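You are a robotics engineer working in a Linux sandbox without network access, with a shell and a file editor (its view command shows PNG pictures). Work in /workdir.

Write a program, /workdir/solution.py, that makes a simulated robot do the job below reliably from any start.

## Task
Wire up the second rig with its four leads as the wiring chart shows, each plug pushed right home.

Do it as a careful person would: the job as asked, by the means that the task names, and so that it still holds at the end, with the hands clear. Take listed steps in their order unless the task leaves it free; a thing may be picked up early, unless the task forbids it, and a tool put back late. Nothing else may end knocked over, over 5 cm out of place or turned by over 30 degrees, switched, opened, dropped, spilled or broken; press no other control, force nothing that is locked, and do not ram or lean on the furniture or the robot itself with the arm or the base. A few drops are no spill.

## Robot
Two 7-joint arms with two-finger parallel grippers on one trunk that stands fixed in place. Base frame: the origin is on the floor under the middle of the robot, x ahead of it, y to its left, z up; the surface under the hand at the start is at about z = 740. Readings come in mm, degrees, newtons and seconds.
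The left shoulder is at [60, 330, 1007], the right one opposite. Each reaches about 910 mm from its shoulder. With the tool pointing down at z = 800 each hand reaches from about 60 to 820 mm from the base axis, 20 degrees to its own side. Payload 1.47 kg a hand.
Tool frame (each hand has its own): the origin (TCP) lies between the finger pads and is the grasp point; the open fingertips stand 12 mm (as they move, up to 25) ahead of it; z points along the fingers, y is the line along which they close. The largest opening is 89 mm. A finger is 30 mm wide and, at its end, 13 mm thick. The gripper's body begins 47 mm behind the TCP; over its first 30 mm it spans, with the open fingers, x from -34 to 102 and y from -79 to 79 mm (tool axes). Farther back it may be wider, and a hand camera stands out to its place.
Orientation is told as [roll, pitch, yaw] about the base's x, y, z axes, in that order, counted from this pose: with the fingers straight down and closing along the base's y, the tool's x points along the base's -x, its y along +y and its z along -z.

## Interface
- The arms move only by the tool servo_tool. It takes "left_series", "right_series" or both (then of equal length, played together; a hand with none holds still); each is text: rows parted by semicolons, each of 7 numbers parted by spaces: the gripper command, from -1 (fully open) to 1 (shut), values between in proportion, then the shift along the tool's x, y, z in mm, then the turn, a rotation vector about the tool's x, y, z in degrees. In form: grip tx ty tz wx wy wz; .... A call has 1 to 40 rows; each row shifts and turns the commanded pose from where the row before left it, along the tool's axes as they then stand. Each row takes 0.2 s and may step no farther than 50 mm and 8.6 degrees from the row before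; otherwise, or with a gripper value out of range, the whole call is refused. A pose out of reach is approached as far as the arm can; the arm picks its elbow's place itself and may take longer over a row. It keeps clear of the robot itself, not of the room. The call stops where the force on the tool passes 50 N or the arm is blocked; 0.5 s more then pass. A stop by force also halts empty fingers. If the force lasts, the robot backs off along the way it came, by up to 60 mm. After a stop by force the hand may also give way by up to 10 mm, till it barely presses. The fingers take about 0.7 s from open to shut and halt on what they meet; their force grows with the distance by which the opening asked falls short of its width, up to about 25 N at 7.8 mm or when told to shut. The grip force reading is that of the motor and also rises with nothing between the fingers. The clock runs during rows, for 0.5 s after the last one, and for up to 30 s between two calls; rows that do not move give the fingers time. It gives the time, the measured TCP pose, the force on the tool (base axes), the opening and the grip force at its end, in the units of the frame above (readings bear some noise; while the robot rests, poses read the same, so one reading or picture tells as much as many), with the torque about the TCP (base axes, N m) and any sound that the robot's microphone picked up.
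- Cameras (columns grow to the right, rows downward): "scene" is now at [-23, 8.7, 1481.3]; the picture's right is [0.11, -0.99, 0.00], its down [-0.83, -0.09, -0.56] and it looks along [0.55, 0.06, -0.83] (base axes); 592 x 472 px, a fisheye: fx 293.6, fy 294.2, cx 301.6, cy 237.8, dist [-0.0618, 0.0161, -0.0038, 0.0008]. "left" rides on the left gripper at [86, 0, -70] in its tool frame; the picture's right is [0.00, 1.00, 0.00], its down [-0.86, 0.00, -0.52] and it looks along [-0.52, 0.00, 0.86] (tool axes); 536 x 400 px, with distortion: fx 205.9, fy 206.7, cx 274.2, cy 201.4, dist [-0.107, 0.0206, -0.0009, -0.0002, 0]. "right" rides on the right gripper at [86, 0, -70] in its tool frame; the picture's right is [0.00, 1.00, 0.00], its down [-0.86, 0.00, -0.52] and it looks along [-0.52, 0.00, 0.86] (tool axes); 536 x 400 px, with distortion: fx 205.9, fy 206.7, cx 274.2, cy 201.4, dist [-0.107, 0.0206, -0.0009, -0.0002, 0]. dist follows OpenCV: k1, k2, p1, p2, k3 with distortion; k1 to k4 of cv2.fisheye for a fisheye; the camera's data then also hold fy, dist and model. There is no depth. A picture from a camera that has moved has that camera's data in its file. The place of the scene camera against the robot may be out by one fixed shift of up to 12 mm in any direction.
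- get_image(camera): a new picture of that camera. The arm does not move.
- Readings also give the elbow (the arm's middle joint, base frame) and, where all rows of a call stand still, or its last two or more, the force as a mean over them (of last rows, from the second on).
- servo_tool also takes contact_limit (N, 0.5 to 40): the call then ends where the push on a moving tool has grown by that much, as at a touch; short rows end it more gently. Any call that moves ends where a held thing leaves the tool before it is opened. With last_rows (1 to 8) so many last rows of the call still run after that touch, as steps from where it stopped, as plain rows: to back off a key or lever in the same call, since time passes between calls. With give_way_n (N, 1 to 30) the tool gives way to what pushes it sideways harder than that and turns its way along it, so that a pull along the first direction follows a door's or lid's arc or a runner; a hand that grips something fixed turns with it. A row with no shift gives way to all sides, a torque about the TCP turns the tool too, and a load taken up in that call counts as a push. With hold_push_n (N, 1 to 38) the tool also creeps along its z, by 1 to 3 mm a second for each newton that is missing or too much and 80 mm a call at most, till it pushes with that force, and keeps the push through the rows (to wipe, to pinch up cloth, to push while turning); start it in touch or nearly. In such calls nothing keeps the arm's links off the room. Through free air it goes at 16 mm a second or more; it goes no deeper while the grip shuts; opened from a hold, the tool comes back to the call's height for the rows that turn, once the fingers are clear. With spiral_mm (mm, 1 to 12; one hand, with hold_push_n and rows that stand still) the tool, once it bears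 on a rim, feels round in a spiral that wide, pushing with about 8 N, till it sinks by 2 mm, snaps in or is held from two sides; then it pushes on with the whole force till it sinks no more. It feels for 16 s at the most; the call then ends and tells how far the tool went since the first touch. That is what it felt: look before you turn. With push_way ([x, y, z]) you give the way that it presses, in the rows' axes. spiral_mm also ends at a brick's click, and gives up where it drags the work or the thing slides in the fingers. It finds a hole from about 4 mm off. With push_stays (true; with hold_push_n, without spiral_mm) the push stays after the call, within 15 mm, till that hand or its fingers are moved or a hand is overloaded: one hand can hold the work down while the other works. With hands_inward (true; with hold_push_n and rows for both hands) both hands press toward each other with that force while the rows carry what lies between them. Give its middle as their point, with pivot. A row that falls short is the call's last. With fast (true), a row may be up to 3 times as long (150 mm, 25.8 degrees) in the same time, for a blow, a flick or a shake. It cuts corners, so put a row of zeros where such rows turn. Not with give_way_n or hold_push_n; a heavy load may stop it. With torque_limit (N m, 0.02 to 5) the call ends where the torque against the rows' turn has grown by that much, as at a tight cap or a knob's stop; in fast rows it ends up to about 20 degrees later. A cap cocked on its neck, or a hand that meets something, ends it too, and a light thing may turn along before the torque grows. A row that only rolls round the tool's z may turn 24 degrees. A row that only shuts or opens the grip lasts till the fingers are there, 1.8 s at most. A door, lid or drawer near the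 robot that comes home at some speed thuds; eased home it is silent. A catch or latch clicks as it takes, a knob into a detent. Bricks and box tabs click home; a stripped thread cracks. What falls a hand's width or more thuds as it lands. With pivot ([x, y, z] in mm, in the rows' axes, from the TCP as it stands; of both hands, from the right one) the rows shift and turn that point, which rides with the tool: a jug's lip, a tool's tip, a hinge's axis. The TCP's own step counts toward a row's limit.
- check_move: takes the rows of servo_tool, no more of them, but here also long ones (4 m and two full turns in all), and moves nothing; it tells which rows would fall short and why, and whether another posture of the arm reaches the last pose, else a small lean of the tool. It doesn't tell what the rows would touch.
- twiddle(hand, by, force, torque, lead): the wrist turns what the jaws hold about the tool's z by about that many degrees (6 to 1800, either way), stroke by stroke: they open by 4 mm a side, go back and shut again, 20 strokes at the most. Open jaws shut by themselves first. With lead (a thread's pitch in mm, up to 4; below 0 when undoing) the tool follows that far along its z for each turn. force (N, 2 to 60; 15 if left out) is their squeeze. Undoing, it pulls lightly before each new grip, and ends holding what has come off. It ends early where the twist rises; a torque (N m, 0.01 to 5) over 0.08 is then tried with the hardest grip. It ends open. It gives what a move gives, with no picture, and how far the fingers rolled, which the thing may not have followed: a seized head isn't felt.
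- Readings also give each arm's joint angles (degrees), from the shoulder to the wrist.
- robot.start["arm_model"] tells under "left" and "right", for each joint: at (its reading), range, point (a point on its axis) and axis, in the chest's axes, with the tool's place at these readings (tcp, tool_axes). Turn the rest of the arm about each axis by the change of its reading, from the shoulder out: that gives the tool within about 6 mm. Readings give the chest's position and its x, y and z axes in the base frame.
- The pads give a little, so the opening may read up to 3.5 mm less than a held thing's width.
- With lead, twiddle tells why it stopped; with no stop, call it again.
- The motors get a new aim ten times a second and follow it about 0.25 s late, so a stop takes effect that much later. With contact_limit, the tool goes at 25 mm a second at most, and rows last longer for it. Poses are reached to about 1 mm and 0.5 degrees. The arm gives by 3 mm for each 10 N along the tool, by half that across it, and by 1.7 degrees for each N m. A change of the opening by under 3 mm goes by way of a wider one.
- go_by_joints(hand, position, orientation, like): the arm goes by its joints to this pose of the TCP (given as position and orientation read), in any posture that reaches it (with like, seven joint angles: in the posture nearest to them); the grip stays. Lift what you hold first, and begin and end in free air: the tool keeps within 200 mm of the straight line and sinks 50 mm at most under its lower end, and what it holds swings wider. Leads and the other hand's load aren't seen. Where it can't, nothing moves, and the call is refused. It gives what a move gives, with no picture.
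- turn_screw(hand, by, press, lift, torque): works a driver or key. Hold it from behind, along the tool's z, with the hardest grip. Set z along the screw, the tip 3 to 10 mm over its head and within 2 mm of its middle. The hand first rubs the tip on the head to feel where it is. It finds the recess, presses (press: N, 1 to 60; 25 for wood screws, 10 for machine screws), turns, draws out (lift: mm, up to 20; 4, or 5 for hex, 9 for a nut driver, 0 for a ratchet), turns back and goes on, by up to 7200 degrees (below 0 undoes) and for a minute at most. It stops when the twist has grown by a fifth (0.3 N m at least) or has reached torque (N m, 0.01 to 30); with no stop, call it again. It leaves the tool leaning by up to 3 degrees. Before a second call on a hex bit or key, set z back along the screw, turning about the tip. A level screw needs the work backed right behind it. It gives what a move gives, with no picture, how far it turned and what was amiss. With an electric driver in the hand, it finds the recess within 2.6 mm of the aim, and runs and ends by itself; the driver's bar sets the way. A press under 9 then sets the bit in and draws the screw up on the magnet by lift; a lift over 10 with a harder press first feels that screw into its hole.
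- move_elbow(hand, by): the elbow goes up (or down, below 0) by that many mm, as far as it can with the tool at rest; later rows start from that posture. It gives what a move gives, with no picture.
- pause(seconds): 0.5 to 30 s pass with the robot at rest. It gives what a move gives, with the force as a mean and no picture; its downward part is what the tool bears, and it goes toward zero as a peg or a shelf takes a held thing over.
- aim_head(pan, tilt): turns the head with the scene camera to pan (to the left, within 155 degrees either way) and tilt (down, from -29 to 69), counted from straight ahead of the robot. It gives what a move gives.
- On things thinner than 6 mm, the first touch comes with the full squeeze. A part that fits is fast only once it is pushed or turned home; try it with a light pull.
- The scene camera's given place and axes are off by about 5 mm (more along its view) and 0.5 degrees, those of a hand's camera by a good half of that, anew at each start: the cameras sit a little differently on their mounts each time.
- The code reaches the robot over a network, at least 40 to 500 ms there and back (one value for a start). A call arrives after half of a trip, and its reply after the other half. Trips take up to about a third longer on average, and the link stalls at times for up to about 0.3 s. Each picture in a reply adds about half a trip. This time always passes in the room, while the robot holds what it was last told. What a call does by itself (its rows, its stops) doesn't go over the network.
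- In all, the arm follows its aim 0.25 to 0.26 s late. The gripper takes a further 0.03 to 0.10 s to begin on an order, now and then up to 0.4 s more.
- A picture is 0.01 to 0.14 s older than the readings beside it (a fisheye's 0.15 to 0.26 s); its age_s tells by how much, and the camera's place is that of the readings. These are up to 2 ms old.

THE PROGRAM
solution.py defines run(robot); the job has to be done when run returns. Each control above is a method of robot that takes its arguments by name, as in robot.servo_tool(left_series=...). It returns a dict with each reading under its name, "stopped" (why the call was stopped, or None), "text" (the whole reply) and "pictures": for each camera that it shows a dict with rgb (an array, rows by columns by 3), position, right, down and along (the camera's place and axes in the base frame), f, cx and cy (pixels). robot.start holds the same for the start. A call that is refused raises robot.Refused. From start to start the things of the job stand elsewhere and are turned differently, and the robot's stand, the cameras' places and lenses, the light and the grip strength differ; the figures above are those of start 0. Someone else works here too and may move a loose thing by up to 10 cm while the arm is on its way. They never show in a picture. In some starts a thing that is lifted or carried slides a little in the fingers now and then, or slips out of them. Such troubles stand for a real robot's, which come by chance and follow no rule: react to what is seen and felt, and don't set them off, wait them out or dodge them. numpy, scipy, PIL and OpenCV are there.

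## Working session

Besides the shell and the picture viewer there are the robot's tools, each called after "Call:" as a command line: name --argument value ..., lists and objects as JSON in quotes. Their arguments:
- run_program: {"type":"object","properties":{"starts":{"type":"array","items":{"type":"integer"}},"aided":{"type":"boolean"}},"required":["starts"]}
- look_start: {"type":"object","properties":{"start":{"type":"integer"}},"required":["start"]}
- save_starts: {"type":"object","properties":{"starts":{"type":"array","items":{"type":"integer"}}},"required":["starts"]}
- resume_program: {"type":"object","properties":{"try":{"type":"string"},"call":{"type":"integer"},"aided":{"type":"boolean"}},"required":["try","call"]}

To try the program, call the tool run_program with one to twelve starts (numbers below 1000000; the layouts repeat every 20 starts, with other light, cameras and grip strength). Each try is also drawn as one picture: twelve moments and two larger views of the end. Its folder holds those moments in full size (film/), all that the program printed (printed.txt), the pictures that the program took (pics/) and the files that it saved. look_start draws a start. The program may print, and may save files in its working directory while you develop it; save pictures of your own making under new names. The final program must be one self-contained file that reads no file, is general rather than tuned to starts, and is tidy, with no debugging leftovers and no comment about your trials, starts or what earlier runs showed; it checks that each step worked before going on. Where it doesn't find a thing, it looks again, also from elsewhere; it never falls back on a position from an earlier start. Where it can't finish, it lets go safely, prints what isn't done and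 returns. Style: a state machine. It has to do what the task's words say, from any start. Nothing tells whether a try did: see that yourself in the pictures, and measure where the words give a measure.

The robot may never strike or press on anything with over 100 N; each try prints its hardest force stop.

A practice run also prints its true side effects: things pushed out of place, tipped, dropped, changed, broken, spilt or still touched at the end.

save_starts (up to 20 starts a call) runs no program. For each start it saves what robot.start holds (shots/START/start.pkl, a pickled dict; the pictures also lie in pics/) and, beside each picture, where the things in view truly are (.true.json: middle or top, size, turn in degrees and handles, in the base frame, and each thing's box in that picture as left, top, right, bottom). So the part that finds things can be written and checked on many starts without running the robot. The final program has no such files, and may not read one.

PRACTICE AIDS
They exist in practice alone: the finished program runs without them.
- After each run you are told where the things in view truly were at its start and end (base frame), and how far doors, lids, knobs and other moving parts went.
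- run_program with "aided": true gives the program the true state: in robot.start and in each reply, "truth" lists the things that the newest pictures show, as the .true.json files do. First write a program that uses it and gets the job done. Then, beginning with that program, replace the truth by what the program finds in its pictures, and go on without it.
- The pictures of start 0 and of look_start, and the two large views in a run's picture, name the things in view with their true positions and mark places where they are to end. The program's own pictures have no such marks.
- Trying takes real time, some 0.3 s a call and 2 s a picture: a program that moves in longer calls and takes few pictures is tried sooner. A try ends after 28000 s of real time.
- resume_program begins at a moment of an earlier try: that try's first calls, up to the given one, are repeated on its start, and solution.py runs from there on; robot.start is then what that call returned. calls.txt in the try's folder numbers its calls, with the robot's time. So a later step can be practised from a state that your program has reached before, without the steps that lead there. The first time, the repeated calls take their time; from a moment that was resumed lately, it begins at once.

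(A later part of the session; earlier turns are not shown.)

Call:
run_program --starts '[137420,284661,459002,571183,628344,713905,846226,932567,105788,263849]'

```text
start 137420: the program ran to its end; ended at 665 s after 334 calls; force stops 0; side effects: none; picture: runs/033_start137420/film.png
truly, at the start (base frame, mm): red lead middle [373.0, 129.0, 743.0]; red plug middle [485.0, 136.0, 746.0], turned -102.0 degrees; red plug middle [473.0, 77.0, 746.0], turned -102.0 degrees; blue lead middle [382.0, 228.0, 742.0]; blue plug middle [494.0, 239.0, 745.0], turned -100.0 degrees; blue plug middle [483.0, 180.0, 745.0], turned -100.0 degrees; yellow lead middle [428.0, -238.0, 743.0]; yellow plug middle [505.0, -155.0, 746.0], turned -58.0 degrees; yellow plug middle [537.0, -206.0, 746.0], turned -58.0 degrees; white lead middle [350.0, -3.0, 742.0]; white plug middle [461.0, 11.0, 745.0], turned -98.0 degrees; white plug middle [452.0, -48.0, 745.0], turned -98.0 degrees; camera carton middle [445.0, 480.0, 748.0], turned -90.0 degrees; wiring chart middle [761.0, 84.0, 864.0], turned -92.0 degrees; servo carton middle [365.0, 480.0, 750.0], turned -93.0 degrees; bearing carton middle [525.0, 480.0, 748.0], turned -86.0 degrees
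truly, at the end (base frame, mm): red lead middle [460.0, 221.0, 754.0]; red plug middle [559.0, 290.0, 766.0], turned -90.0 degrees; red plug middle [559.0, 211.0, 766.0], turned -90.0 degrees; blue lead middle [453.0, 128.0, 754.0]; blue plug middle [558.0, 155.0, 767.0], turned -90.0 degrees; blue plug middle [558.0, 81.0, 766.0], turned -90.0 degrees; yellow lead middle [462.0, -108.0, 753.0]; yellow plug middle [561.0, -15.0, 766.0], turned -90.0 degrees; yellow plug middle [561.0, -147.0, 766.0], turned -90.0 degrees; white lead middle [461.0, -139.0, 754.0]; white plug middle [559.0, -63.0, 766.0], turned -90.0 degrees; white plug middle [559.0, -238.0, 766.0], turned -90.0 degrees; servo carton middle [365.0, 480.0, 750.0], turned -93.0 degrees; camera carton middle [445.0, 480.0, 748.0], turned -90.0 degrees; thick disc middle [402.0, -482.0, 746.0], turned -30.0 degrees; bearing carton middle [525.0, 480.0, 748.0], turned -86.0 degrees
truly, parts that move: brown mailer right inner wall turns from 90 (shut) to 0 (open) degrees: -0 at the start, -0 to -0 on the way, -0 at the end
All four leads are plugged in.

start 284661: the program ran to its end; ended at 869 s after 428 calls; force stops 0; side effects: none; picture: runs/033_start284661/film.png
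truly, at the start (base frame, mm): red lead middle [317.0, 158.0, 743.0]; red plug middle [427.0, 175.0, 746.0], turned -96.0 degrees; red plug middle [421.0, 116.0, 746.0], turned -96.0 degrees; blue lead middle [423.0, 269.0, 742.0]; blue plug middle [530.0, 302.0, 745.0], turned -88.0 degrees; blue plug middle [532.0, 242.0, 745.0], turned -88.0 degrees; yellow lead middle [364.0, -61.0, 743.0]; yellow plug middle [477.0, -78.0, 746.0], turned -114.0 degrees; yellow plug middle [453.0, -133.0, 746.0], turned -114.0 degrees; white lead middle [420.0, 84.0, 743.0]; white plug middle [523.0, 46.0, 745.0], turned -125.0 degrees; white plug middle [489.0, -3.0, 745.0], turned -125.0 degrees; wiring chart middle [758.0, 163.0, 864.0], turned -86.0 degrees; servo carton middle [365.0, 530.0, 750.0], turned -93.0 degrees; camera carton middle [445.0, 530.0, 748.0], turned -90.0 degrees; thick disc middle [402.0, -432.0, 746.0], turned -30.0 degrees
truly, at the end (base frame, mm): red lead middle [525.0, 346.0, 752.0]; red plug middle [559.0, 340.0, 766.0], turned -90.0 degrees; red plug middle [559.0, 261.0, 766.0], turned -90.0 degrees; blue lead middle [452.0, 173.0, 753.0]; blue plug middle [558.0, 205.0, 766.0], turned -90.0 degrees; blue plug middle [558.0, 131.0, 766.0], turned -90.0 degrees; yellow lead middle [457.0, -47.0, 753.0]; yellow plug middle [561.0, 35.0, 766.0], turned -90.0 degrees; yellow plug middle [561.0, -97.0, 766.0], turned -90.0 degrees; white lead middle [463.0, -83.0, 753.0]; white plug middle [558.0, -13.0, 767.0], turned -90.0 degrees; white plug middle [558.0, -188.0, 766.0], turned -90.0 degrees; servo carton middle [365.0, 530.0, 750.0], turned -93.0 degrees; camera carton middle [445.0, 530.0, 748.0], turned -90.0 degrees; thick disc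 middle [402.0, -432.0, 746.0], turned -30.0 degrees; bearing carton middle [525.0, 530.0, 748.0], turned -86.0 degrees
truly, parts that move: brown mailer right inner wall turns from 90 (shut) to 0 (open) degrees: -0 at the start, -0 to -0 on the way, -0 at the end
Setback: the red lead was held back.
All four leads are plugged in.

start 459002: the program ran to its end; ended at 684 s after 314 calls; force stops 0; side effects: none; picture: runs/033_start459002/film.png
truly, at the start (base frame, mm): red lead middle [460.0, 36.0, 743.0]; red plug middle [552.0, 101.0, 746.0], turned -71.0 degrees; red plug middle [572.0, 44.0, 746.0], turned -71.0 degrees; blue lead middle [388.0, 150.0, 742.0]; blue plug middle [483.0, 208.0, 745.0], turned -74.0 degrees; blue plug middle [500.0, 151.0, 745.0], turned -74.0 degrees; yellow lead middle [483.0, -225.0, 743.0]; yellow plug middle [563.0, -144.0, 746.0], turned -60.0 degrees; yellow plug middle [593.0, -196.0, 746.0], turned -60.0 degrees; white lead middle [438.0, -90.0, 742.0]; white plug middle [523.0, -17.0, 745.0], turned -65.0 degrees; white plug middle [549.0, -72.0, 745.0], turned -65.0 degrees; servo carton middle [465.0, 480.0, 750.0], turned -93.0 degrees; camera carton middle [545.0, 480.0, 748.0], turned -90.0 degrees; thick disc middle [502.0, -482.0, 746.0], turned -30.0 degrees; bearing carton middle [625.0, 480.0, 748.0], turned -86.0 degrees
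truly, at the end (base frame, mm): red lead middle [552.0, 253.0, 753.0]; red plug middle [659.0, 290.0, 766.0], turned -90.0 degrees; red plug middle [659.0, 211.0, 766.0], turned -90.0 degrees; blue lead middle [552.0, 115.0, 753.0]; blue plug middle [658.0, 155.0, 766.0], turned -90.0 degrees; blue plug middle [658.0, 81.0, 766.0], turned -90.0 degrees; yellow lead middle [567.0, -115.0, 754.0]; yellow plug middle [661.0, -15.0, 766.0], turned -90.0 degrees; yellow plug middle [661.0, -147.0, 766.0], turned -90.0 degrees; white lead middle [560.0, -143.0, 754.0]; white plug middle [659.0, -63.0, 766.0], turned -90.0 degrees; white plug middle [659.0, -237.0, 766.0], turned -90.0 degrees; servo carton middle [465.0, 480.0, 750.0], turned -93.0 degrees; camera carton middle [545.0, 480.0, 748.0], turned -90.0 degrees; thick disc middle [502.0, -482.0, 746.0], turned -30.0 degrees; bearing carton middle [625.0, 480.0, 748.0], turned -86.0 degrees
truly, parts that move: brown mailer right inner wall turns from 90 (shut) to 0 (open) degrees: -0 at the start, -0 to -0 on the way, -0 at the end; brown mailer right wall top turns from 90 (shut) to 0 (open) degrees: -0 at the start, -0 to -0 on the way, -0 at the end
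All four leads are plugged in.

start 571183: the program ran to its end; ended at 707 s after 338 calls; force stops 0; side effects: none; picture: runs/033_start571183/film.png
truly, at the start (base frame, mm): red lead middle [397.0, 66.0, 743.0]; red plug middle [502.0, 103.0, 746.0], turned -86.0 degrees; red plug middle [507.0, 44.0, 746.0], turned -86.0 degrees; blue lead middle [369.0, 200.0, 742.0]; blue plug middle [475.0, 235.0, 745.0], turned -88.0 degrees; blue plug middle [478.0, 175.0, 745.0], turned -88.0 degrees; yellow lead middle [407.0, -221.0, 743.0]; yellow plug middle [501.0, -157.0, 746.0], turned -71.0 degrees; yellow plug middle [521.0, -214.0, 746.0], turned -71.0 degrees; white lead middle [371.0, -128.0, 742.0]; white plug middle [446.0, -45.0, 745.0], turned -58.0 degrees; white plug middle [478.0, -96.0, 745.0], turned -58.0 degrees; wiring chart middle [748.0, 106.0, 864.0], turned -90.0 degrees; camera carton middle [445.0, 430.0, 748.0], turned -90.0 degrees; servo carton middle [365.0, 430.0, 750.0], turned -93.0 degrees; bearing carton middle [525.0, 430.0, 748.0], turned -86.0 degrees
truly, at the end (base frame, mm): red lead middle [456.0, 214.0, 752.0]; red plug middle [559.0, 240.0, 766.0], turned -90.0 degrees; red plug middle [559.0, 161.0, 766.0], turned -90.0 degrees; blue lead middle [452.0, 65.0, 753.0]; blue plug middle [558.0, 105.0, 766.0], turned -90.0 degrees; blue plug middle [559.0, 31.0, 766.0], turned -90.0 degrees; yellow lead middle [459.0, -148.0, 753.0]; yellow plug middle [561.0, -65.0, 766.0], turned -90.0 degrees; yellow plug middle [561.0, -197.0, 766.0], turned -90.0 degrees; white lead middle [461.0, -186.0, 754.0]; white plug middle [559.0, -113.0, 766.0], turned -90.0 degrees; white plug middle [559.0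, -288.0, 766.0], turned -90.0 degrees; servo carton middle [365.0, 430.0, 750.0], turned -93.0 degrees; camera carton middle [445.0, 430.0, 748.0], turned -90.0 degrees; thick disc middle [402.0, -532.0, 746.0], turned -30.0 degrees; bearing carton middle [525.0, 430.0, 748.0], turned -86.0 degrees
truly, parts that move: brown mailer right inner wall turns from 90 (shut) to 0 (open) degrees: -0 at the start, -0 to -0 on the way, -0 at the end
All four leads are plugged in.

start 628344: the program ran to its end; ended at 776 s after 350 calls; force stops 0; side effects: none; picture: runs/033_start628344/film.png
truly, at the start (base frame, mm): red lead middle [398.0, 90.0, 743.0]; red plug middle [476.0, 171.0, 746.0], turned -60.0 degrees; red plug middle [507.0, 119.0, 746.0], turned -60.0 degrees; blue lead middle [407.0, 390.0, 742.0]; blue plug middle [517.0, 369.0, 745.0], turned -116.0 degrees; blue plug middle [490.0, 316.0, 745.0], turned -116.0 degrees; yellow lead middle [412.0, -205.0, 743.0]; yellow plug middle [486.0, -118.0, 746.0], turned -55.0 degrees; yellow plug middle [520.0, -167.0, 746.0], turned -55.0 degrees; white lead middle [348.0, -55.0, 742.0]; white plug middle [447.0, -4.0, 745.0], turned -79.0 degrees; white plug middle [459.0, -63.0, 745.0], turned -79.0 degrees; wiring chart middle [746.0, 225.0, 864.0], turned -90.0 degrees; thick disc middle [402.0, -432.0, 746.0], turned -30.0 degrees; thick disc middle [492.0, -432.0, 746.0], turned -70.0 degrees; servo carton middle [365.0, 530.0, 750.0], turned -93.0 degrees
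truly, at the end (base frame, mm): red lead middle [463.0, 265.0, 755.0]; red plug middle [559.0, 340.0, 766.0], turned -90.0 degrees; red plug middle [559.0, 261.0, 766.0], turned -90.0 degrees; blue lead middle [461.0, 199.0, 759.0]; blue plug middle [558.0, 205.0, 766.0], turned -90.0 degrees; blue plug middle [558.0, 131.0, 766.0], turned -90.0 degrees; yellow lead middle [455.0, -34.0, 753.0]; yellow plug middle [561.0, 35.0, 766.0], turned -90.0 degrees; yellow plug middle [561.0, -97.0, 766.0], turned -90.0 degrees; white lead middle [461.0, -96.0, 752.0]; white plug middle [559.0, -13.0, 766.0], turned -90.0 degrees; white plug middle [558.0, -188.0, 767.0], turned -90.0 degrees; servo carton middle [365.0, 530.0, 750.0], turned -93.0 degrees; camera carton middle [445.0, 530.0, 748.0], turned -90.0 degrees; thick disc middle [402.0, -432.0, 746.0], turned -30.0 degrees; bearing carton middle [525.0, 530.0, 748.0], turned -86.0 degrees
truly, parts that move: brown mailer right inner wall turns from 90 (shut) to 0 (open) degrees: -0 at the start, -0 to -0 on the way, -0 at the end
All four leads are plugged in.

start 713905: the program ran to its end; ended at 755 s after 352 calls; force stops 0; side effects: none; picture: runs/033_start713905/film.png
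truly, at the start (base frame, mm): red lead middle [357.0, -47.0, 742.0]; red plug middle [469.0, -33.0, 746.0], turned -99.0 degrees; red plug middle [460.0, -92.0, 746.0], turned -99.0 degrees; blue lead middle [424.0, 142.0, 742.0]; blue plug middle [530.0, 179.0, 745.0], turned -86.0 degrees; blue plug middle [534.0, 119.0, 745.0], turned -86.0 degrees; yellow lead middle [457.0, -276.0, 743.0]; yellow plug middle [533.0, -192.0, 746.0], turned -57.0 degrees; yellow plug middle [566.0, -242.0, 746.0], turned -57.0 degrees; white lead middle [453.0, -58.0, 744.0]; white plug middle [564.0, -70.0, 745.0], turned -115.0 degrees; white plug middle [539.0, -124.0, 745.0], turned -115.0 degrees; thick disc middle [452.0, -532.0, 746.0], turned -30.0 degrees
truly, at the end (base frame, mm): red lead middle [507.0, 220.0, 752.0]; red plug middle [609.0, 240.0, 766.0], turned -90.0 degrees; red plug middle [609.0, 161.0, 766.0], turned -90.0 degrees; blue lead middle [502.0, 70.0, 753.0]; blue plug middle [608.0, 105.0, 766.0], turned -90.0 degrees; blue plug middle [608.0, 31.0, 766.0], turned -90.0 degrees; yellow lead middle [508.0, -148.0, 753.0]; yellow plug middle [611.0, -65.0, 766.0], turned -90.0 degrees; yellow plug middle [611.0, -197.0, 766.0], turned -90.0 degrees; white lead middle [512.0, -185.0, 754.0]; white plug middle [609.0, -113.0, 766.0], turned -90.0 degrees; white plug middle [609.0, -288.0, 766.0], turned -90.0 degrees; servo carton middle [415.0, 430.0, 750.0], turned -93.0 degrees; camera carton middle [495.0, 430.0, 748.0], turned -90.0 degrees; thick disc middle [452.0, -532.0, 746.0], turned -30.0 degrees; bearing carton middle [575.0, 430.0, 748.0], turned -86.0 degrees
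truly, parts that move: brown mailer right inner wall turns from 90 (shut) to 0 (open) degrees: -0 at the start, -0 to -0 on the way, -0 at the end; brown mailer right wall top turns from 90 (shut) to 0 (open) degrees: -0 at the start, -0 to -0 on the way, -0 at the end
All four leads are plugged in.

start 846226: the program ran to its end; ended at 668 s after 332 calls; force stops 0; side effects: none; picture: runs/033_start846226/film.png
truly, at the start (base frame, mm): red lead middle [395.0, 51.0, 743.0]; red plug middle [489.0, 112.0, 746.0], turned -73.0 degrees; red plug middle [507.0, 55.0, 746.0], turned -73.0 degrees; blue lead middle [396.0, 187.0, 742.0]; blue plug middle [482.0, 259.0, 745.0], turned -65.0 degrees; blue plug middle [507.0, 205.0, 745.0], turned -65.0 degrees; yellow lead middle [303.0, -149.0, 742.0]; yellow plug middle [406.0, -100.0, 746.0], turned -80.0 degrees; yellow plug middle [417.0, -159.0, 746.0], turned -80.0 degrees; white lead middle [375.0, -43.0, 742.0]; white plug middle [486.0, -30.0, 745.0], turned -99.0 degrees; white plug middle [477.0, -89.0, 745.0], turned -99.0 degrees; servo carton middle [365.0, 430.0, 750.0], turned -93.0 degrees
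truly, at the end (base frame, mm): red lead middle [452.0, 202.0, 753.0]; red plug middle [559.0, 240.0, 766.0], turned -90.0 degrees; red plug middle [559.0, 161.0, 766.0], turned -90.0 degrees; blue lead middle [452.0, 66.0, 753.0]; blue plug middle [558.0, 105.0, 766.0], turned -90.0 degrees; blue plug middle [558.0, 31.0, 766.0], turned -90.0 degrees; yellow lead middle [455.0, -135.0, 752.0]; yellow plug middle [561.0, -65.0, 766.0], turned -90.0 degrees; yellow plug middle [561.0, -197.0, 766.0], turned -90.0 degrees; white lead middle [459.0, -199.0, 754.0]; white plug middle [559.0, -113.0, 766.0], turned -90.0 degrees; white plug middle [559.0, -288.0, 766.0], turned -90.0 degrees; servo carton middle [365.0, 430.0, 750.0], turned -93.0 degrees; camera carton middle [445.0, 430.0, 748.0], turned -90.0 degrees; thick disc middle [402.0, -532.0, 746.0], turned -30.0 degrees; bearing carton middle [525.0, 430.0, 748.0], turned -86.0 degrees
truly, parts that move: brown mailer right inner wall turns from 90 (shut) to 0 (open) degrees: -0 at the start, -0 to -0 on the way, -0 at the end; brown mailer right outer wall turns from 90 (shut) to 0 (open) degrees: -0 at the start, -0 to -0 on the way, -0 at the end
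All four leads are plugged in.

start 932567: the program ran to its end; ended at 676 s after 332 calls; force stops 0; side effects: none; picture: runs/033_start932567/film.png
truly, at the start (base frame, mm): red lead middle [340.0, 6.0, 743.0]; red plug middle [445.0, 46.0, 746.0], turned -84.0 degrees; red plug middle [451.0, -14.0, 746.0], turned -84.0 degrees; blue lead middle [312.0, 119.0, 742.0]; blue plug middle [397.0, 191.0, 745.0], turned -65.0 degrees; blue plug middle [422.0, 137.0, 745.0], turned -65.0 degrees; yellow lead middle [373.0, -205.0, 743.0]; yellow plug middle [486.0, -198.0, 746.0], turned -101.0 degrees; yellow plug middle [475.0, -257.0, 746.0], turned -101.0 degrees; white lead middle [408.0, -94.0, 742.0]; white plug middle [517.0, -69.0, 745.0], turned -92.0 degrees; white plug middle [515.0, -129.0, 745.0], turned -92.0 degrees; servo carton middle [365.0, 430.0, 750.0], turned -93.0 degrees; camera carton middle [445.0, 430.0, 748.0], turned -90.0 degrees
truly, at the end (base frame, mm): red lead middle [482.0, 244.0, 760.0]; red plug middle [559.0, 240.0, 766.0], turned 89.0 degrees; red plug middle [559.0, 161.0, 766.0], turned -90.0 degrees; blue lead middle [452.0, 70.0, 753.0]; blue plug middle [558.0, 105.0, 766.0], turned -90.0 degrees; blue plug middle [558.0, 31.0, 766.0], turned -90.0 degrees; yellow lead middle [457.0, -144.0, 753.0]; yellow plug middle [561.0, -65.0, 766.0], turned -90.0 degrees; yellow plug middle [561.0, -197.0, 766.0], turned -90.0 degrees; white lead middle [463.0, -183.0, 753.0]; white plug middle [559.0, -113.0, 766.0], turned -90.0 degrees; white plug middle [559.0, -287.0, 766.0], turned -90.0 degrees; servo carton middle [365.0, 430.0, 750.0], turned -93.0 degrees; camera carton middle [445.0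, 430.0, 748.0], turned -90.0 degrees; thick disc middle [402.0, -532.0, 746.0], turned -30.0 degrees; bearing carton middle [525.0, 430.0, 748.0], turned -86.0 degrees
truly, parts that move: brown mailer right inner wall turns from 90 (shut) to 0 (open) degrees: -0 at the start, -0 to -0 on the way, -0 at the end
All four leads are plugged in.

start 105788: the program ran to its end; ended at 657 s after 332 calls; force stops 0; side effects: none; picture: runs/033_start105788/film.png
truly, at the start (base frame, mm): red lead middle [443.0, 108.0, 743.0]; red plug middle [552.0, 81.0, 746.0], turned -119.0 degrees; red plug middle [522.0, 29.0, 746.0], turned -119.0 degrees; blue lead middle [358.0, 166.0, 743.0]; blue plug middle [468.0, 160.0, 745.0], turned -108.0 degrees; blue plug middle [452.0, 102.0, 745.0], turned -111.0 degrees; yellow lead middle [444.0, -281.0, 743.0]; yellow plug middle [556.0, -261.0, 746.0], turned -95.0 degrees; yellow plug middle [551.0, -321.0, 746.0], turned -95.0 degrees; white lead middle [382.0, -108.0, 742.0]; white plug middle [487.0, -71.0, 745.0], turned -86.0 degrees; white plug middle [492.0, -131.0, 745.0], turned -86.0 degrees; thick disc middle [452.0, -532.0, 746.0], turned -30.0 degrees; thick disc middle [542.0, -532.0, 746.0], turned -70.0 degrees; wiring chart middle [807.0, 117.0, 864.0], turned -90.0 degrees; servo carton middle [415.0, 430.0, 750.0], turned -93.0 degrees
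truly, at the end (base frame, mm): red lead middle [505.0, 218.0, 752.0]; red plug middle [609.0, 240.0, 766.0], turned -90.0 degrees; red plug middle [609.0, 161.0, 766.0], turned -90.0 degrees; blue lead middle [542.0, 117.0, 761.0]; blue plug middle [608.0, 31.0, 766.0], turned -90.0 degrees; blue plug middle [608.0, 105.0, 766.0], turned -90.0 degrees; yellow lead middle [515.0, -162.0, 753.0]; yellow plug middle [611.0, -65.0, 766.0], turned -90.0 degrees; yellow plug middle [611.0, -197.0, 766.0], turned -90.0 degrees; white lead middle [510.0, -192.0, 754.0]; white plug middle [609.0, -113.0, 766.0], turned -90.0 degrees; white plug middle [609.0, -287.0, 766.0], turned -90.0 degrees; servo carton middle [415.0, 430.0, 750.0], turned -93.0 degrees; camera carton middle [495.0, 430.0, 748.0], turned -90.0 degrees; thick disc middle [452.0, -532.0, 746.0], turned -30.0 degrees; bearing carton middle [575.0, 430.0, 748.0], turned -86.0 degrees
truly, parts that move: brown mailer right inner wall turns from 90 (shut) to 0 (open) degrees: -0 at the start, -0 to -0 on the way, -0 at the end
All four leads are plugged in.

start 263849: the program ran to its end; ended at 603 s after 312 calls; force stops 0; side effects: none; picture: runs/033_start263849/film.png
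truly, at the start (base frame, mm): red lead middle [343.0, 66.0, 743.0]; red plug middle [439.0, 124.0, 746.0], turned -74.0 degrees; red plug middle [455.0, 66.0, 746.0], turned -74.0 degrees; blue lead middle [286.0, 207.0, 742.0]; blue plug middle [384.0, 260.0, 745.0], turned -77.0 degrees; blue plug middle [398.0, 202.0, 745.0], turned -77.0 degrees; yellow lead middle [353.0, -128.0, 743.0]; yellow plug middle [466.0, -113.0, 746.0], turned -93.0 degrees; yellow plug middle [458.0, -172.0, 746.0], turned -100.0 degrees; white lead middle [367.0, -70.0, 743.0]; white plug middle [458.0, -6.0, 745.0], turned -71.0 degrees; white plug middle [480.0, -62.0, 745.0], turned -74.0 degrees; camera carton middle [445.0, 530.0, 748.0], turned -90.0 degrees; servo carton middle [365.0, 530.0, 750.0], turned -93.0 degrees; bearing carton middle [525.0, 530.0, 748.0], turned -86.0 degrees; wiring chart middle [747.0, 203.0, 864.0], turned -91.0 degrees
truly, at the end (base frame, mm): red lead middle [452.0, 304.0, 752.0]; red plug middle [559.0, 340.0, 766.0], turned -90.0 degrees; red plug middle [559.0, 261.0, 766.0], turned -90.0 degrees; blue lead middle [452.0, 165.0, 753.0]; blue plug middle [558.0, 205.0, 766.0], turned -90.0 degrees; blue plug middle [558.0, 131.0, 766.0], turned -90.0 degrees; yellow lead middle [455.0, -29.0, 753.0]; yellow plug middle [561.0, 35.0, 766.0], turned -90.0 degrees; yellow plug middle [561.0, -97.0, 766.0], turned -90.0 degrees; white lead middle [459.0, -101.0, 753.0]; white plug middle [559.0, -13.0, 766.0], turned -90.0 degrees; white plug middle [559.0, -188.0, 766.0], turned -90.0 degrees; servo carton middle [365.0, 530.0, 750.0], turned -93.0 degrees; camera carton middle [445.0, 530.0, 748.0], turned -90.0 degrees; thick disc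 middle [402.0, -432.0, 746.0], turned -30.0 degrees; bearing carton middle [525.0, 530.0, 748.0], turned -86.0 degrees
truly, parts that move: brown mailer right inner wall turns from 90 (shut) to 0 (open) degrees: -0 at the start, -0 to -0 on the way, -0 at the end; brown mailer right wall top turns from 90 (shut) to 0 (open) degrees: -0 at the start, -0 to -0 on the way, -0 at the end
All four leads are plugged in.
```

Call:
run_program --starts '[318270,447731,590652,661093,728414,853975,974536,112897,205158,369319]'

```text
start 318270: the program ran to its end; ended at 674 s after 332 calls; force stops 0; side effects: none; picture: runs/034_start318270/film.png
truly, at the start (base frame, mm): red lead middle [379.0, 86.0, 743.0]; red plug middle [497.0, 83.0, 746.0], turned -128.0 degrees; red plug middle [460.0, 36.0, 746.0], turned -128.0 degrees; blue lead middle [263.0, 141.0, 741.0]; blue plug middle [369.0, 177.0, 745.0], turned -87.0 degrees; blue plug middle [372.0, 118.0, 745.0], turned -87.0 degrees; yellow lead middle [378.0, -254.0, 743.0]; yellow plug middle [491.0, -240.0, 746.0], turned -98.0 degrees; yellow plug middle [483.0, -299.0, 746.0], turned -98.0 degrees; white lead middle [349.0, -68.0, 742.0]; white plug middle [461.0, -73.0, 745.0], turned -109.0 degrees; white plug middle [442.0, -130.0, 745.0], turned -109.0 degrees; wiring chart middle [753.0, 115.0, 864.0], turned -89.0 degrees; bearing carton middle [525.0, 430.0, 748.0], turned -86.0 degrees; camera carton middle [445.0, 430.0, 748.0], turned -90.0 degrees; servo carton middle [365.0, 430.0, 750.0], turned -93.0 degrees
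truly, at the end (base frame, mm): red lead middle [483.0, 158.0, 762.0]; red plug middle [558.0, 239.0, 766.0], turned -87.0 degrees; red plug middle [559.0, 161.0, 766.0], turned -90.0 degrees; blue lead middle [453.0, 80.0, 754.0]; blue plug middle [558.0, 105.0, 766.0], turned -90.0 degrees; blue plug middle [558.0, 31.0, 766.0], turned -90.0 degrees; yellow lead middle [460.0, -153.0, 753.0]; yellow plug middle [561.0, -65.0, 766.0], turned -90.0 degrees; yellow plug middle [561.0, -197.0, 766.0], turned -90.0 degrees; white lead middle [461.0, -188.0, 754.0]; white plug middle [558.0, -113.0, 766.0], turned -90.0 degrees; white plug middle [559.0, -288.0, 766.0], turned -90.0 degrees; servo carton middle [365.0, 430.0, 750.0], turned -93.0 degrees; camera carton middle [445.0, 430.0, 748.0], turned -90.0 degrees; thick disc middle [402.0, -532.0, 746.0], turned -30.0 degrees; bearing carton middle [525.0, 430.0, 748.0], turned -86.0 degrees
truly, parts that move: brown mailer right inner wall turns from 90 (shut) to 0 (open) degrees: -0 at the start, -0 to -0 on the way, -0 at the end
All four leads are plugged in.

start 447731: the program ran to its end; ended at 1000 s after 487 calls; force stops 0; side effects: none; picture: runs/034_start447731/film.png
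truly, at the start (base frame, mm): red lead middle [344.0, 113.0, 743.0]; red plug middle [450.0, 86.0, 746.0], turned -117.0 degrees; red plug middle [426.0, 34.0, 746.0], turned -120.0 degrees; blue lead middle [396.0, 160.0, 743.0]; blue plug middle [502.0, 196.0, 745.0], turned -87.0 degrees; blue plug middle [506.0, 136.0, 745.0], turned -89.0 degrees; yellow lead middle [353.0, -212.0, 743.0]; yellow plug middle [462.0, -241.0, 746.0], turned -120.0 degrees; yellow plug middle [433.0, -293.0, 746.0], turned -118.0 degrees; white lead middle [343.0, -157.0, 743.0]; white plug middle [435.0, -95.0, 745.0], turned -70.0 degrees; white plug middle [455.0, -151.0, 745.0], turned -72.0 degrees; wiring chart middle [763.0, 57.0, 864.0], turned -87.0 degrees; camera carton middle [445.0, 430.0, 748.0], turned -90.0 degrees; servo carton middle [365.0, 430.0, 750.0], turned -93.0 degrees; bearing carton middle [525.0, 430.0, 748.0], turned -86.0 degrees
truly, at the end (base frame, mm): red lead middle [470.0, 205.0, 756.0]; red plug middle [559.0, 240.0, 766.0], turned 90.0 degrees; red plug middle [559.0, 161.0, 766.0], turned -90.0 degrees; blue lead middle [492.0, 123.0, 757.0]; blue plug middle [558.0, 105.0, 766.0], turned -90.0 degrees; blue plug middle [558.0, 31.0, 766.0], turned -90.0 degrees; yellow lead middle [465.0, -129.0, 754.0]; yellow plug middle [561.0, -65.0, 766.0], turned 90.0 degrees; yellow plug middle [561.0, -197.0, 766.0], turned 90.0 degrees; white lead middle [483.0, -172.0, 755.0]; white plug middle [559.0, -113.0, 766.0], turned -90.0 degrees; white plug middle [559.0, -288.0, 766.0], turned -90.0 degrees; servo carton middle [365.0, 430.0, 750.0], turned -93.0 degrees; camera carton middle [445.0, 430.0, 748.0], turned -90.0 degrees; thick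 disc middle [402.0, -532.0, 746.0], turned -30.0 degrees; bearing carton middle [525.0, 430.0, 748.0], turned -86.0 degrees
truly, parts that move: brown mailer right inner wall turns from 90 (shut) to 0 (open) degrees: -0 at the start, -0 to -0 on the way, -0 at the end; brown mailer right wall top turns from 90 (shut) to 0 (open) degrees: -0 at the start, -0 to -0 on the way, -0 at the end
Setback: the fingers came down on something.
Setback: the red lead was held back.
All four leads are plugged in.

start 590652: the program ran to its end; ended at 649 s after 335 calls; force stops 0; side effects: none; picture: runs/034_start590652/film.png
truly, at the start (base frame, mm): red lead middle [412.0, 165.0, 743.0]; red plug middle [524.0, 160.0, 746.0], turned -108.0 degrees; red plug middle [505.0, 103.0, 746.0], turned -108.0 degrees; blue lead middle [305.0, 96.0, 742.0]; blue plug middle [398.0, 158.0, 745.0], turned -72.0 degrees; blue plug middle [416.0, 101.0, 745.0], turned -72.0 degrees; yellow lead middle [376.0, -318.0, 743.0]; yellow plug middle [476.0, -263.0, 746.0], turned -76.0 degrees; yellow plug middle [490.0, -322.0, 746.0], turned -76.0 degrees; white lead middle [322.0, -115.0, 742.0]; white plug middle [408.0, -44.0, 745.0], turned -66.0 degrees; white plug middle [433.0, -99.0, 745.0], turned -66.0 degrees; camera carton middle [445.0, 430.0, 748.0], turned -90.0 degrees; wiring chart middle [748.0, 73.0, 864.0], turned -91.0 degrees; servo carton middle [365.0, 430.0, 750.0], turned -93.0 degrees; bearing carton middle [525.0, 430.0, 748.0], turned -86.0 degrees
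truly, at the end (base frame, mm): red lead middle [452.0, 199.0, 752.0]; red plug middle [559.0, 240.0, 766.0], turned -90.0 degrees; red plug middle [559.0, 161.0, 766.0], turned -90.0 degrees; blue lead middle [454.0, 53.0, 752.0]; blue plug middle [558.0, 105.0, 766.0], turned -90.0 degrees; blue plug middle [558.0, 31.0, 766.0], turned -90.0 degrees; yellow lead middle [466.0, -163.0, 754.0]; yellow plug middle [561.0, -65.0, 766.0], turned -90.0 degrees; yellow plug middle [561.0, -197.0, 766.0], turned -90.0 degrees; white lead middle [460.0, -192.0, 754.0]; white plug middle [559.0, -113.0, 766.0], turned -90.0 degrees; white plug middle [559.0, -287.0, 766.0], turned -90.0 degrees; servo carton middle [365.0, 430.0, 750.0], turned -93.0 degrees; camera carton middle [445.0, 430.0, 748.0], turned -90.0 degrees; thick disc middle [402.0, -532.0, 746.0], turned -30.0 degrees; bearing carton middle [525.0, 430.0, 748.0], turned -86.0 degrees
truly, parts that move: brown mailer right inner wall turns from 90 (shut) to 0 (open) degrees: -0 at the start, -0 to -0 on the way, -0 at the end
All four leads are plugged in.

start 661093: the program ran to its end; ended at 734 s after 352 calls; force stops 0; side effects: none; picture: runs/034_start661093/film.png
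truly, at the start (base frame, mm): red lead middle [339.0, 44.0, 743.0]; red plug middle [434.0, 83.0, 746.0], turned -85.0 degrees; red plug middle [457.0, 31.0, 746.0], turned -88.0 degrees; blue lead middle [362.0, 132.0, 742.0]; blue plug middle [449.0, 205.0, 745.0], turned -65.0 degrees; blue plug middle [472.0, 149.0, 745.0], turned -67.0 degrees; yellow lead middle [302.0, -118.0, 743.0]; yellow plug middle [410.0, -154.0, 746.0], turned -124.0 degrees; yellow plug middle [377.0, -204.0, 746.0], turned -124.0 degrees; white lead middle [406.0, -127.0, 745.0]; white plug middle [508.0, -83.0, 745.0], turned -84.0 degrees; white plug middle [514.0, -143.0, 745.0], turned -84.0 degrees; wiring chart middle [764.0, 123.0, 864.0], turned -91.0 degrees; camera carton middle [445.0, 430.0, 748.0], turned -90.0 degrees; servo carton middle [365.0, 430.0, 750.0], turned -93.0 degrees; bearing carton middle [525.0, 430.0, 748.0], turned -86.0 degrees
truly, at the end (base frame, mm): red lead middle [452.0, 203.0, 752.0]; red plug middle [559.0, 240.0, 766.0], turned -90.0 degrees; red plug middle [559.0, 161.0, 766.0], turned -90.0 degrees; blue lead middle [452.0, 69.0, 753.0]; blue plug middle [558.0, 105.0, 766.0], turned -90.0 degrees; blue plug middle [558.0, 31.0, 766.0], turned -90.0 degrees; yellow lead middle [455.0, -133.0, 752.0]; yellow plug middle [561.0, -65.0, 766.0], turned -90.0 degrees; yellow plug middle [561.0, -197.0, 766.0], turned -90.0 degrees; white lead middle [472.0, -170.0, 756.0]; white plug middle [558.0, -113.0, 766.0], turned -90.0 degrees; white plug middle [559.0, -288.0, 766.0], turned -90.0 degrees; servo carton middle [365.0, 430.0, 750.0], turned -93.0 degrees; camera carton middle [445.0, 430.0, 748.0], turned -90.0 degrees; thick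 disc middle [402.0, -532.0, 746.0], turned -30.0 degrees; bearing carton middle [525.0, 430.0, 748.0], turned -86.0 degrees
truly, parts that move: brown mailer right inner wall turns from 90 (shut) to 0 (open) degrees: -0 at the start, -0 to -0 on the way, -0 at the end; brown mailer right wall top turns from 90 (shut) to 0 (open) degrees: -0 at the start, -0 to -0 on the way, -0 at the end
All four leads are plugged in.

start 728414: the program ran to its end; ended at 1167 s after 524 calls; force stops 0; side effects: none; picture: runs/034_start728414/film.png
truly, at the start (base frame, mm): red lead middle [375.0, 35.0, 744.0]; red plug middle [460.0, 114.0, 746.0], turned -63.0 degrees; red plug middle [482.0, 56.0, 746.0], turned -61.0 degrees; blue lead middle [291.0, 191.0, 738.0]; blue plug middle [402.0, 208.0, 745.0], turned -97.0 degrees; blue plug middle [395.0, 149.0, 745.0], turned -97.0 degrees; yellow lead middle [366.0, -67.0, 747.0]; yellow plug middle [469.0, -108.0, 746.0], turned -129.0 degrees; yellow plug middle [439.0, -158.0, 746.0], turned -126.0 degrees; white lead middle [388.0, -64.0, 742.0]; white plug middle [474.0, 9.0, 745.0], turned -67.0 degrees; white plug middle [499.0, -46.0, 745.0], turned -65.0 degrees; camera carton middle [495.0, 480.0, 748.0], turned -90.0 degrees; servo carton middle [415.0, 480.0, 750.0], turned -93.0 degrees; bearing carton middle [575.0, 480.0, 748.0], turned -86.0 degrees; wiring chart middle [815.0, 141.0, 864.0], turned -90.0 degrees
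truly, at the end (base frame, mm): red lead middle [504.0, 242.0, 753.0]; red plug middle [609.0, 290.0, 766.0], turned -90.0 degrees; red plug middle [609.0, 211.0, 766.0], turned -90.0 degrees; blue lead middle [503.0, 133.0, 752.0]; blue plug middle [608.0, 155.0, 766.0], turned -90.0 degrees; blue plug middle [608.0, 81.0, 766.0], turned -90.0 degrees; yellow lead middle [575.0, -28.0, 755.0]; yellow plug middle [611.0, -15.0, 766.0], turned -90.0 degrees; yellow plug middle [611.0, -147.0, 766.0], turned -90.0 degrees; white lead middle [510.0, -147.0, 750.0]; white plug middle [608.0, -63.0, 766.0], turned -91.0 degrees; white plug middle [609.0, -238.0, 766.0], turned -90.0 degrees; servo carton middle [415.0, 480.0, 750.0], turned -93.0 degrees; camera carton middle [495.0, 480.0, 748.0], turned -90.0 degrees; thick disc middle [452.0, -482.0, 746.0], turned -30.0 degrees; bearing carton middle [575.0, 480.0, 748.0], turned -86.0 degrees
truly, parts that move: brown mailer right inner wall turns from 90 (shut) to 0 (open) degrees: -0 at the start, -0 to -0 on the way, -0 at the end; brown mailer right outer wall turns from 90 (shut) to 0 (open) degrees: -0 at the start, -0 to -0 on the way, -0 at the end
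Setback: the red lead was held back.
Setback: the red lead was held back.
All four leads are plugged in.

start 853975: the program ran to its end; ended at 776 s after 372 calls; force stops 0; side effects: none; picture: runs/034_start853975/film.png
truly, at the start (base frame, mm): red lead middle [374.0, -17.0, 743.0]; red plug middle [478.0, 25.0, 746.0], turned -81.0 degrees; red plug middle [484.0, -32.0, 746.0], turned -86.0 degrees; blue lead middle [311.0, 135.0, 741.0]; blue plug middle [418.0, 167.0, 745.0], turned -89.0 degrees; blue plug middle [419.0, 107.0, 745.0], turned -89.0 degrees; yellow lead middle [415.0, -237.0, 743.0]; yellow plug middle [528.0, -250.0, 746.0], turned -112.0 degrees; yellow plug middle [505.0, -306.0, 746.0], turned -112.0 degrees; white lead middle [462.0, -97.0, 742.0]; white plug middle [573.0, -109.0, 745.0], turned -113.0 degrees; white plug middle [551.0, -165.0, 745.0], turned -112.0 degrees; servo carton middle [415.0, 430.0, 750.0], turned -93.0 degrees
truly, at the end (base frame, mm): red lead middle [511.0, 221.0, 751.0]; red plug middle [609.0, 240.0, 766.0], turned -90.0 degrees; red plug middle [609.0, 161.0, 766.0], turned -90.0 degrees; blue lead middle [520.0, 67.0, 754.0]; blue plug middle [608.0, 105.0, 766.0], turned -90.0 degrees; blue plug middle [608.0, 31.0, 766.0], turned -90.0 degrees; yellow lead middle [508.0, -148.0, 753.0]; yellow plug middle [611.0, -65.0, 766.0], turned -90.0 degrees; yellow plug middle [611.0, -197.0, 766.0], turned -90.0 degrees; white lead middle [512.0, -185.0, 752.0]; white plug middle [609.0, -112.0, 766.0], turned -90.0 degrees; white plug middle [609.0, -288.0, 766.0], turned -90.0 degrees; servo carton middle [415.0, 430.0, 750.0], turned -93.0 degrees; camera carton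 middle [495.0, 430.0, 748.0], turned -90.0 degrees; thick disc middle [452.0, -532.0, 746.0], turned -30.0 degrees; bearing carton middle [575.0, 430.0, 748.0], turned -86.0 degrees
truly, parts that move: brown mailer right inner wall turns from 90 (shut) to 0 (open) degrees: -0 at the start, -0 to -0 on the way, -0 at the end; brown mailer right wall top turns from 90 (shut) to 0 (open) degrees: -0 at the start, -0 to -0 on the way, -0 at the end
All four leads are plugged in.

start 974536: the program ran to its end; ended at 639 s after 311 calls; force stops 0; side effects: none; picture: runs/034_start974536/film.png
truly, at the start (base frame, mm): red lead middle [429.0, 61.0, 743.0]; red plug middle [532.0, 21.0, 746.0], turned -123.0 degrees; red plug middle [498.0, -27.0, 746.0], turned -128.0 degrees; blue lead middle [453.0, 160.0, 743.0]; blue plug middle [540.0, 231.0, 745.0], turned -64.0 degrees; blue plug middle [563.0, 176.0, 745.0], turned -67.0 degrees; yellow lead middle [447.0, -250.0, 743.0]; yellow plug middle [559.0, -225.0, 746.0], turned -93.0 degrees; yellow plug middle [556.0, -285.0, 746.0], turned -93.0 degrees; white lead middle [408.0, -146.0, 742.0]; white plug middle [500.0, -83.0, 745.0], turned -71.0 degrees; white plug middle [520.0, -139.0, 745.0], turned -71.0 degrees
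truly, at the end (base frame, mm): red lead middle [502.0, 203.0, 753.0]; red plug middle [609.0, 240.0, 766.0], turned -90.0 degrees; red plug middle [609.0, 161.0, 766.0], turned -90.0 degrees; blue lead middle [502.0, 69.0, 753.0]; blue plug middle [608.0, 105.0, 766.0], turned -90.0 degrees; blue plug middle [608.0, 31.0, 766.0], turned -90.0 degrees; yellow lead middle [509.0, -149.0, 753.0]; yellow plug middle [611.0, -65.0, 766.0], turned -90.0 degrees; yellow plug middle [611.0, -197.0, 766.0], turned -90.0 degrees; white lead middle [511.0, -186.0, 753.0]; white plug middle [609.0, -112.0, 766.0], turned -90.0 degrees; white plug middle [609.0, -288.0, 766.0], turned -90.0 degrees; servo carton middle [415.0, 430.0, 750.0], turned -93.0 degrees; camera carton middle [495.0, 430.0, 748.0], turned -90.0 degrees; thick disc middle [452.0, -532.0, 746.0], turned -30.0 degrees; bearing carton middle [575.0, 430.0, 748.0], turned -86.0 degrees
truly, parts that move: brown mailer right inner wall turns from 90 (shut) to 0 (open) degrees: -0 at the start, -0 to -0 on the way, -0 at the end
All four leads are plugged in.

start 112897: the program ran to its end; ended at 726 s after 332 calls; force stops 0; side effects: none; picture: runs/034_start112897/film.png
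truly, at the start (base frame, mm): red lead middle [334.0, 3.0, 743.0]; red plug middle [444.0, 25.0, 746.0], turned -95.0 degrees; red plug middle [439.0, -35.0, 746.0], turned -95.0 degrees; blue lead middle [321.0, 117.0, 742.0]; blue plug middle [420.0, 170.0, 745.0], turned -78.0 degrees; blue plug middle [433.0, 112.0, 745.0], turned -78.0 degrees; yellow lead middle [405.0, -291.0, 743.0]; yellow plug middle [491.0, -216.0, 746.0], turned -64.0 degrees; yellow plug middle [517.0, -270.0, 746.0], turned -64.0 degrees; white lead middle [353.0, -91.0, 742.0]; white plug middle [463.0, -108.0, 745.0], turned -114.0 degrees; white plug middle [439.0, -163.0, 745.0], turned -114.0 degrees; camera carton middle [445.0, 430.0, 748.0], turned -90.0 degrees; bearing carton middle [525.0, 430.0, 748.0], turned -86.0 degrees; servo carton middle [365.0, 430.0, 750.0], turned -93.0 degrees; wiring chart middle [758.0, 99.0, 864.0], turned -92.0 degrees
truly, at the end (base frame, mm): red lead middle [452.0, 203.0, 752.0]; red plug middle [559.0, 240.0, 766.0], turned -90.0 degrees; red plug middle [559.0, 161.0, 766.0], turned -90.0 degrees; blue lead middle [452.0, 69.0, 753.0]; blue plug middle [558.0, 105.0, 766.0], turned -90.0 degrees; blue plug middle [558.0, 31.0, 766.0], turned -90.0 degrees; yellow lead middle [460.0, -151.0, 754.0]; yellow plug middle [561.0, -65.0, 766.0], turned -90.0 degrees; yellow plug middle [561.0, -197.0, 766.0], turned -90.0 degrees; white lead middle [460.0, -190.0, 752.0]; white plug middle [558.0, -113.0, 766.0], turned -90.0 degrees; white plug middle [559.0, -287.0, 766.0], turned -90.0 degrees; servo carton middle [365.0, 430.0, 750.0], turned -93.0 degrees; camera carton middle [445.0, 430.0, 748.0], turned -90.0 degrees; thick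 disc middle [402.0, -532.0, 746.0], turned -30.0 degrees; bearing carton middle [525.0, 430.0, 748.0], turned -86.0 degrees
truly, parts that move: brown mailer right inner wall turns from 90 (shut) to 0 (open) degrees: -0 at the start, -0 to -0 on the way, -0 at the end
All four leads are plugged in.

start 205158: the program ran to its end; ended at 731 s after 313 calls; force stops 0; side effects: none; picture: runs/034_start205158/film.png
truly, at the start (base frame, mm): red lead middle [401.0, 38.0, 743.0]; red plug middle [501.0, 87.0, 746.0], turned -79.0 degrees; red plug middle [512.0, 28.0, 746.0], turned -79.0 degrees; blue lead middle [362.0, 182.0, 742.0]; blue plug middle [474.0, 195.0, 745.0], turned -99.0 degrees; blue plug middle [464.0, 136.0, 745.0], turned -99.0 degrees; yellow lead middle [329.0, -215.0, 743.0]; yellow plug middle [442.0, -199.0, 746.0], turned -97.0 degrees; yellow plug middle [435.0, -258.0, 746.0], turned -97.0 degrees; white lead middle [365.0, -144.0, 742.0]; white plug middle [467.0, -98.0, 745.0], turned -81.0 degrees; white plug middle [476.0, -158.0, 745.0], turned -81.0 degrees; thick disc middle [492.0, -532.0, 746.0], turned -70.0 degrees; glued block middle [587.0, -560.0, 759.0], turned -86.0 degrees; thick disc middle [402.0, -532.0, 746.0], turned -30.0 degrees; glued block middle [587.0, -630.0, 759.0], turned -3.0 degrees
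truly, at the end (base frame, mm): red lead middle [460.0, 170.0, 754.0]; red plug middle [559.0, 240.0, 766.0], turned -90.0 degrees; red plug middle [559.0, 161.0, 766.0], turned -90.0 degrees; blue lead middle [453.0, 77.0, 753.0]; blue plug middle [559.0, 105.0, 766.0], turned -90.0 degrees; blue plug middle [558.0, 31.0, 766.0], turned -90.0 degrees; yellow lead middle [455.0, -135.0, 753.0]; yellow plug middle [561.0, -65.0, 766.0], turned -90.0 degrees; yellow plug middle [561.0, -197.0, 766.0], turned -90.0 degrees; white lead middle [470.0, -172.0, 755.0]; white plug middle [558.0, -113.0, 766.0], turned -90.0 degrees; white plug middle [558.0, -288.0, 766.0], turned -90.0 degrees; servo carton middle [365.0, 430.0, 750.0], turned -93.0 degrees; camera carton middle [445.0, 430.0, 748.0], turned -90.0 degrees; thick disc middle [402.0, -532.0, 746.0], turned -30.0 degrees; bearing carton middle [525.0, 430.0, 748.0], turned -86.0 degrees
truly, parts that move: brown mailer right inner wall turns from 90 (shut) to 0 (open) degrees: -0 at the start, -0 to -0 on the way, -0 at the end
All four leads are plugged in.

start 369319: the program ran to its end; ended at 706 s after 330 calls; force stops 0; side effects: none; picture: runs/034_start369319/film.png
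truly, at the start (base frame, mm): red lead middle [413.0, 185.0, 743.0]; red plug middle [524.0, 197.0, 746.0], turned -99.0 degrees; red plug middle [514.0, 138.0, 746.0], turned -99.0 degrees; blue lead middle [390.0, 267.0, 742.0]; blue plug middle [497.0, 301.0, 745.0], turned -88.0 degrees; blue plug middle [498.0, 241.0, 745.0], turned -88.0 degrees; yellow lead middle [370.0, -120.0, 743.0]; yellow plug middle [477.0, -80.0, 746.0], turned -85.0 degrees; yellow plug middle [483.0, -140.0, 746.0], turned -85.0 degrees; white lead middle [401.0, 69.0, 742.0]; white plug middle [512.0, 53.0, 745.0], turned -114.0 degrees; white plug middle [487.0, -2.0, 745.0], turned -114.0 degrees; servo carton middle [415.0, 530.0, 750.0], turned -93.0 degrees; camera carton middle [495.0, 530.0, 748.0], turned -90.0 degrees; bearing carton middle [575.0, 530.0, 748.0], turned -86.0 degrees; wiring chart middle [798.0, 220.0, 864.0], turned -88.0 degrees
truly, at the end (base frame, mm): red lead middle [510.0, 271.0, 754.0]; red plug middle [609.0, 340.0, 766.0], turned -90.0 degrees; red plug middle [609.0, 261.0, 766.0], turned -90.0 degrees; blue lead middle [503.0, 178.0, 754.0]; blue plug middle [608.0, 205.0, 766.0], turned -90.0 degrees; blue plug middle [608.0, 131.0, 766.0], turned -90.0 degrees; yellow lead middle [512.0, -58.0, 753.0]; yellow plug middle [611.0, 35.0, 766.0], turned -90.0 degrees; yellow plug middle [611.0, -97.0, 766.0], turned -90.0 degrees; white lead middle [511.0, -89.0, 754.0]; white plug middle [609.0, -13.0, 766.0], turned -90.0 degrees; white plug middle [609.0, -187.0, 766.0], turned -90.0 degrees; servo carton middle [415.0, 530.0, 750.0], turned -93.0 degrees; camera carton middle [495.0, 530.0, 748.0], turned -90.0 degrees; thick disc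 middle [452.0, -432.0, 746.0], turned -30.0 degrees; bearing carton middle [575.0, 530.0, 748.0], turned -86.0 degrees
truly, parts that move: brown mailer right inner wall turns from 90 (shut) to 0 (open) degrees: -0 at the start, -0 to -0 on the way, -0 at the end; brown mailer right wall top turns from 90 (shut) to 0 (open) degrees: -0 at the start, -0 to -0 on the way, -0 at the end
All four leads are plugged in.
```

```bash
cd /workdir && md5sum solution.py final_v3.py && wc -l solution.py && ls runs | tail -25 && ls src && ls runs/034_start318270
```

```text
5357fbfdc7bd36019baae7e607430a6a  solution.py
5357fbfdc7bd36019baae7e607430a6a  final_v3.py
1606 solution.py
032_start700011
032_start700013
032_start700014
032_start700016
032_start700017
033_start105788
033_start137420
033_start263849
033_start284661
033_start459002
033_start571183
033_start628344
033_start713905
033_start846226
033_start932567
034_start112897
034_start205158
034_start318270
034_start369319
034_start447731
034_start590652
034_start661093
034_start728414
034_start853975
034_start974536
10_head.py
20_view.py
30_rig.py
40_leads.py
45_seat.py
50_plan.py
60_arms.py
70_job.py
90_dev.py
calls.txt
film
film.png
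pics
printed.txt
solution.py
```

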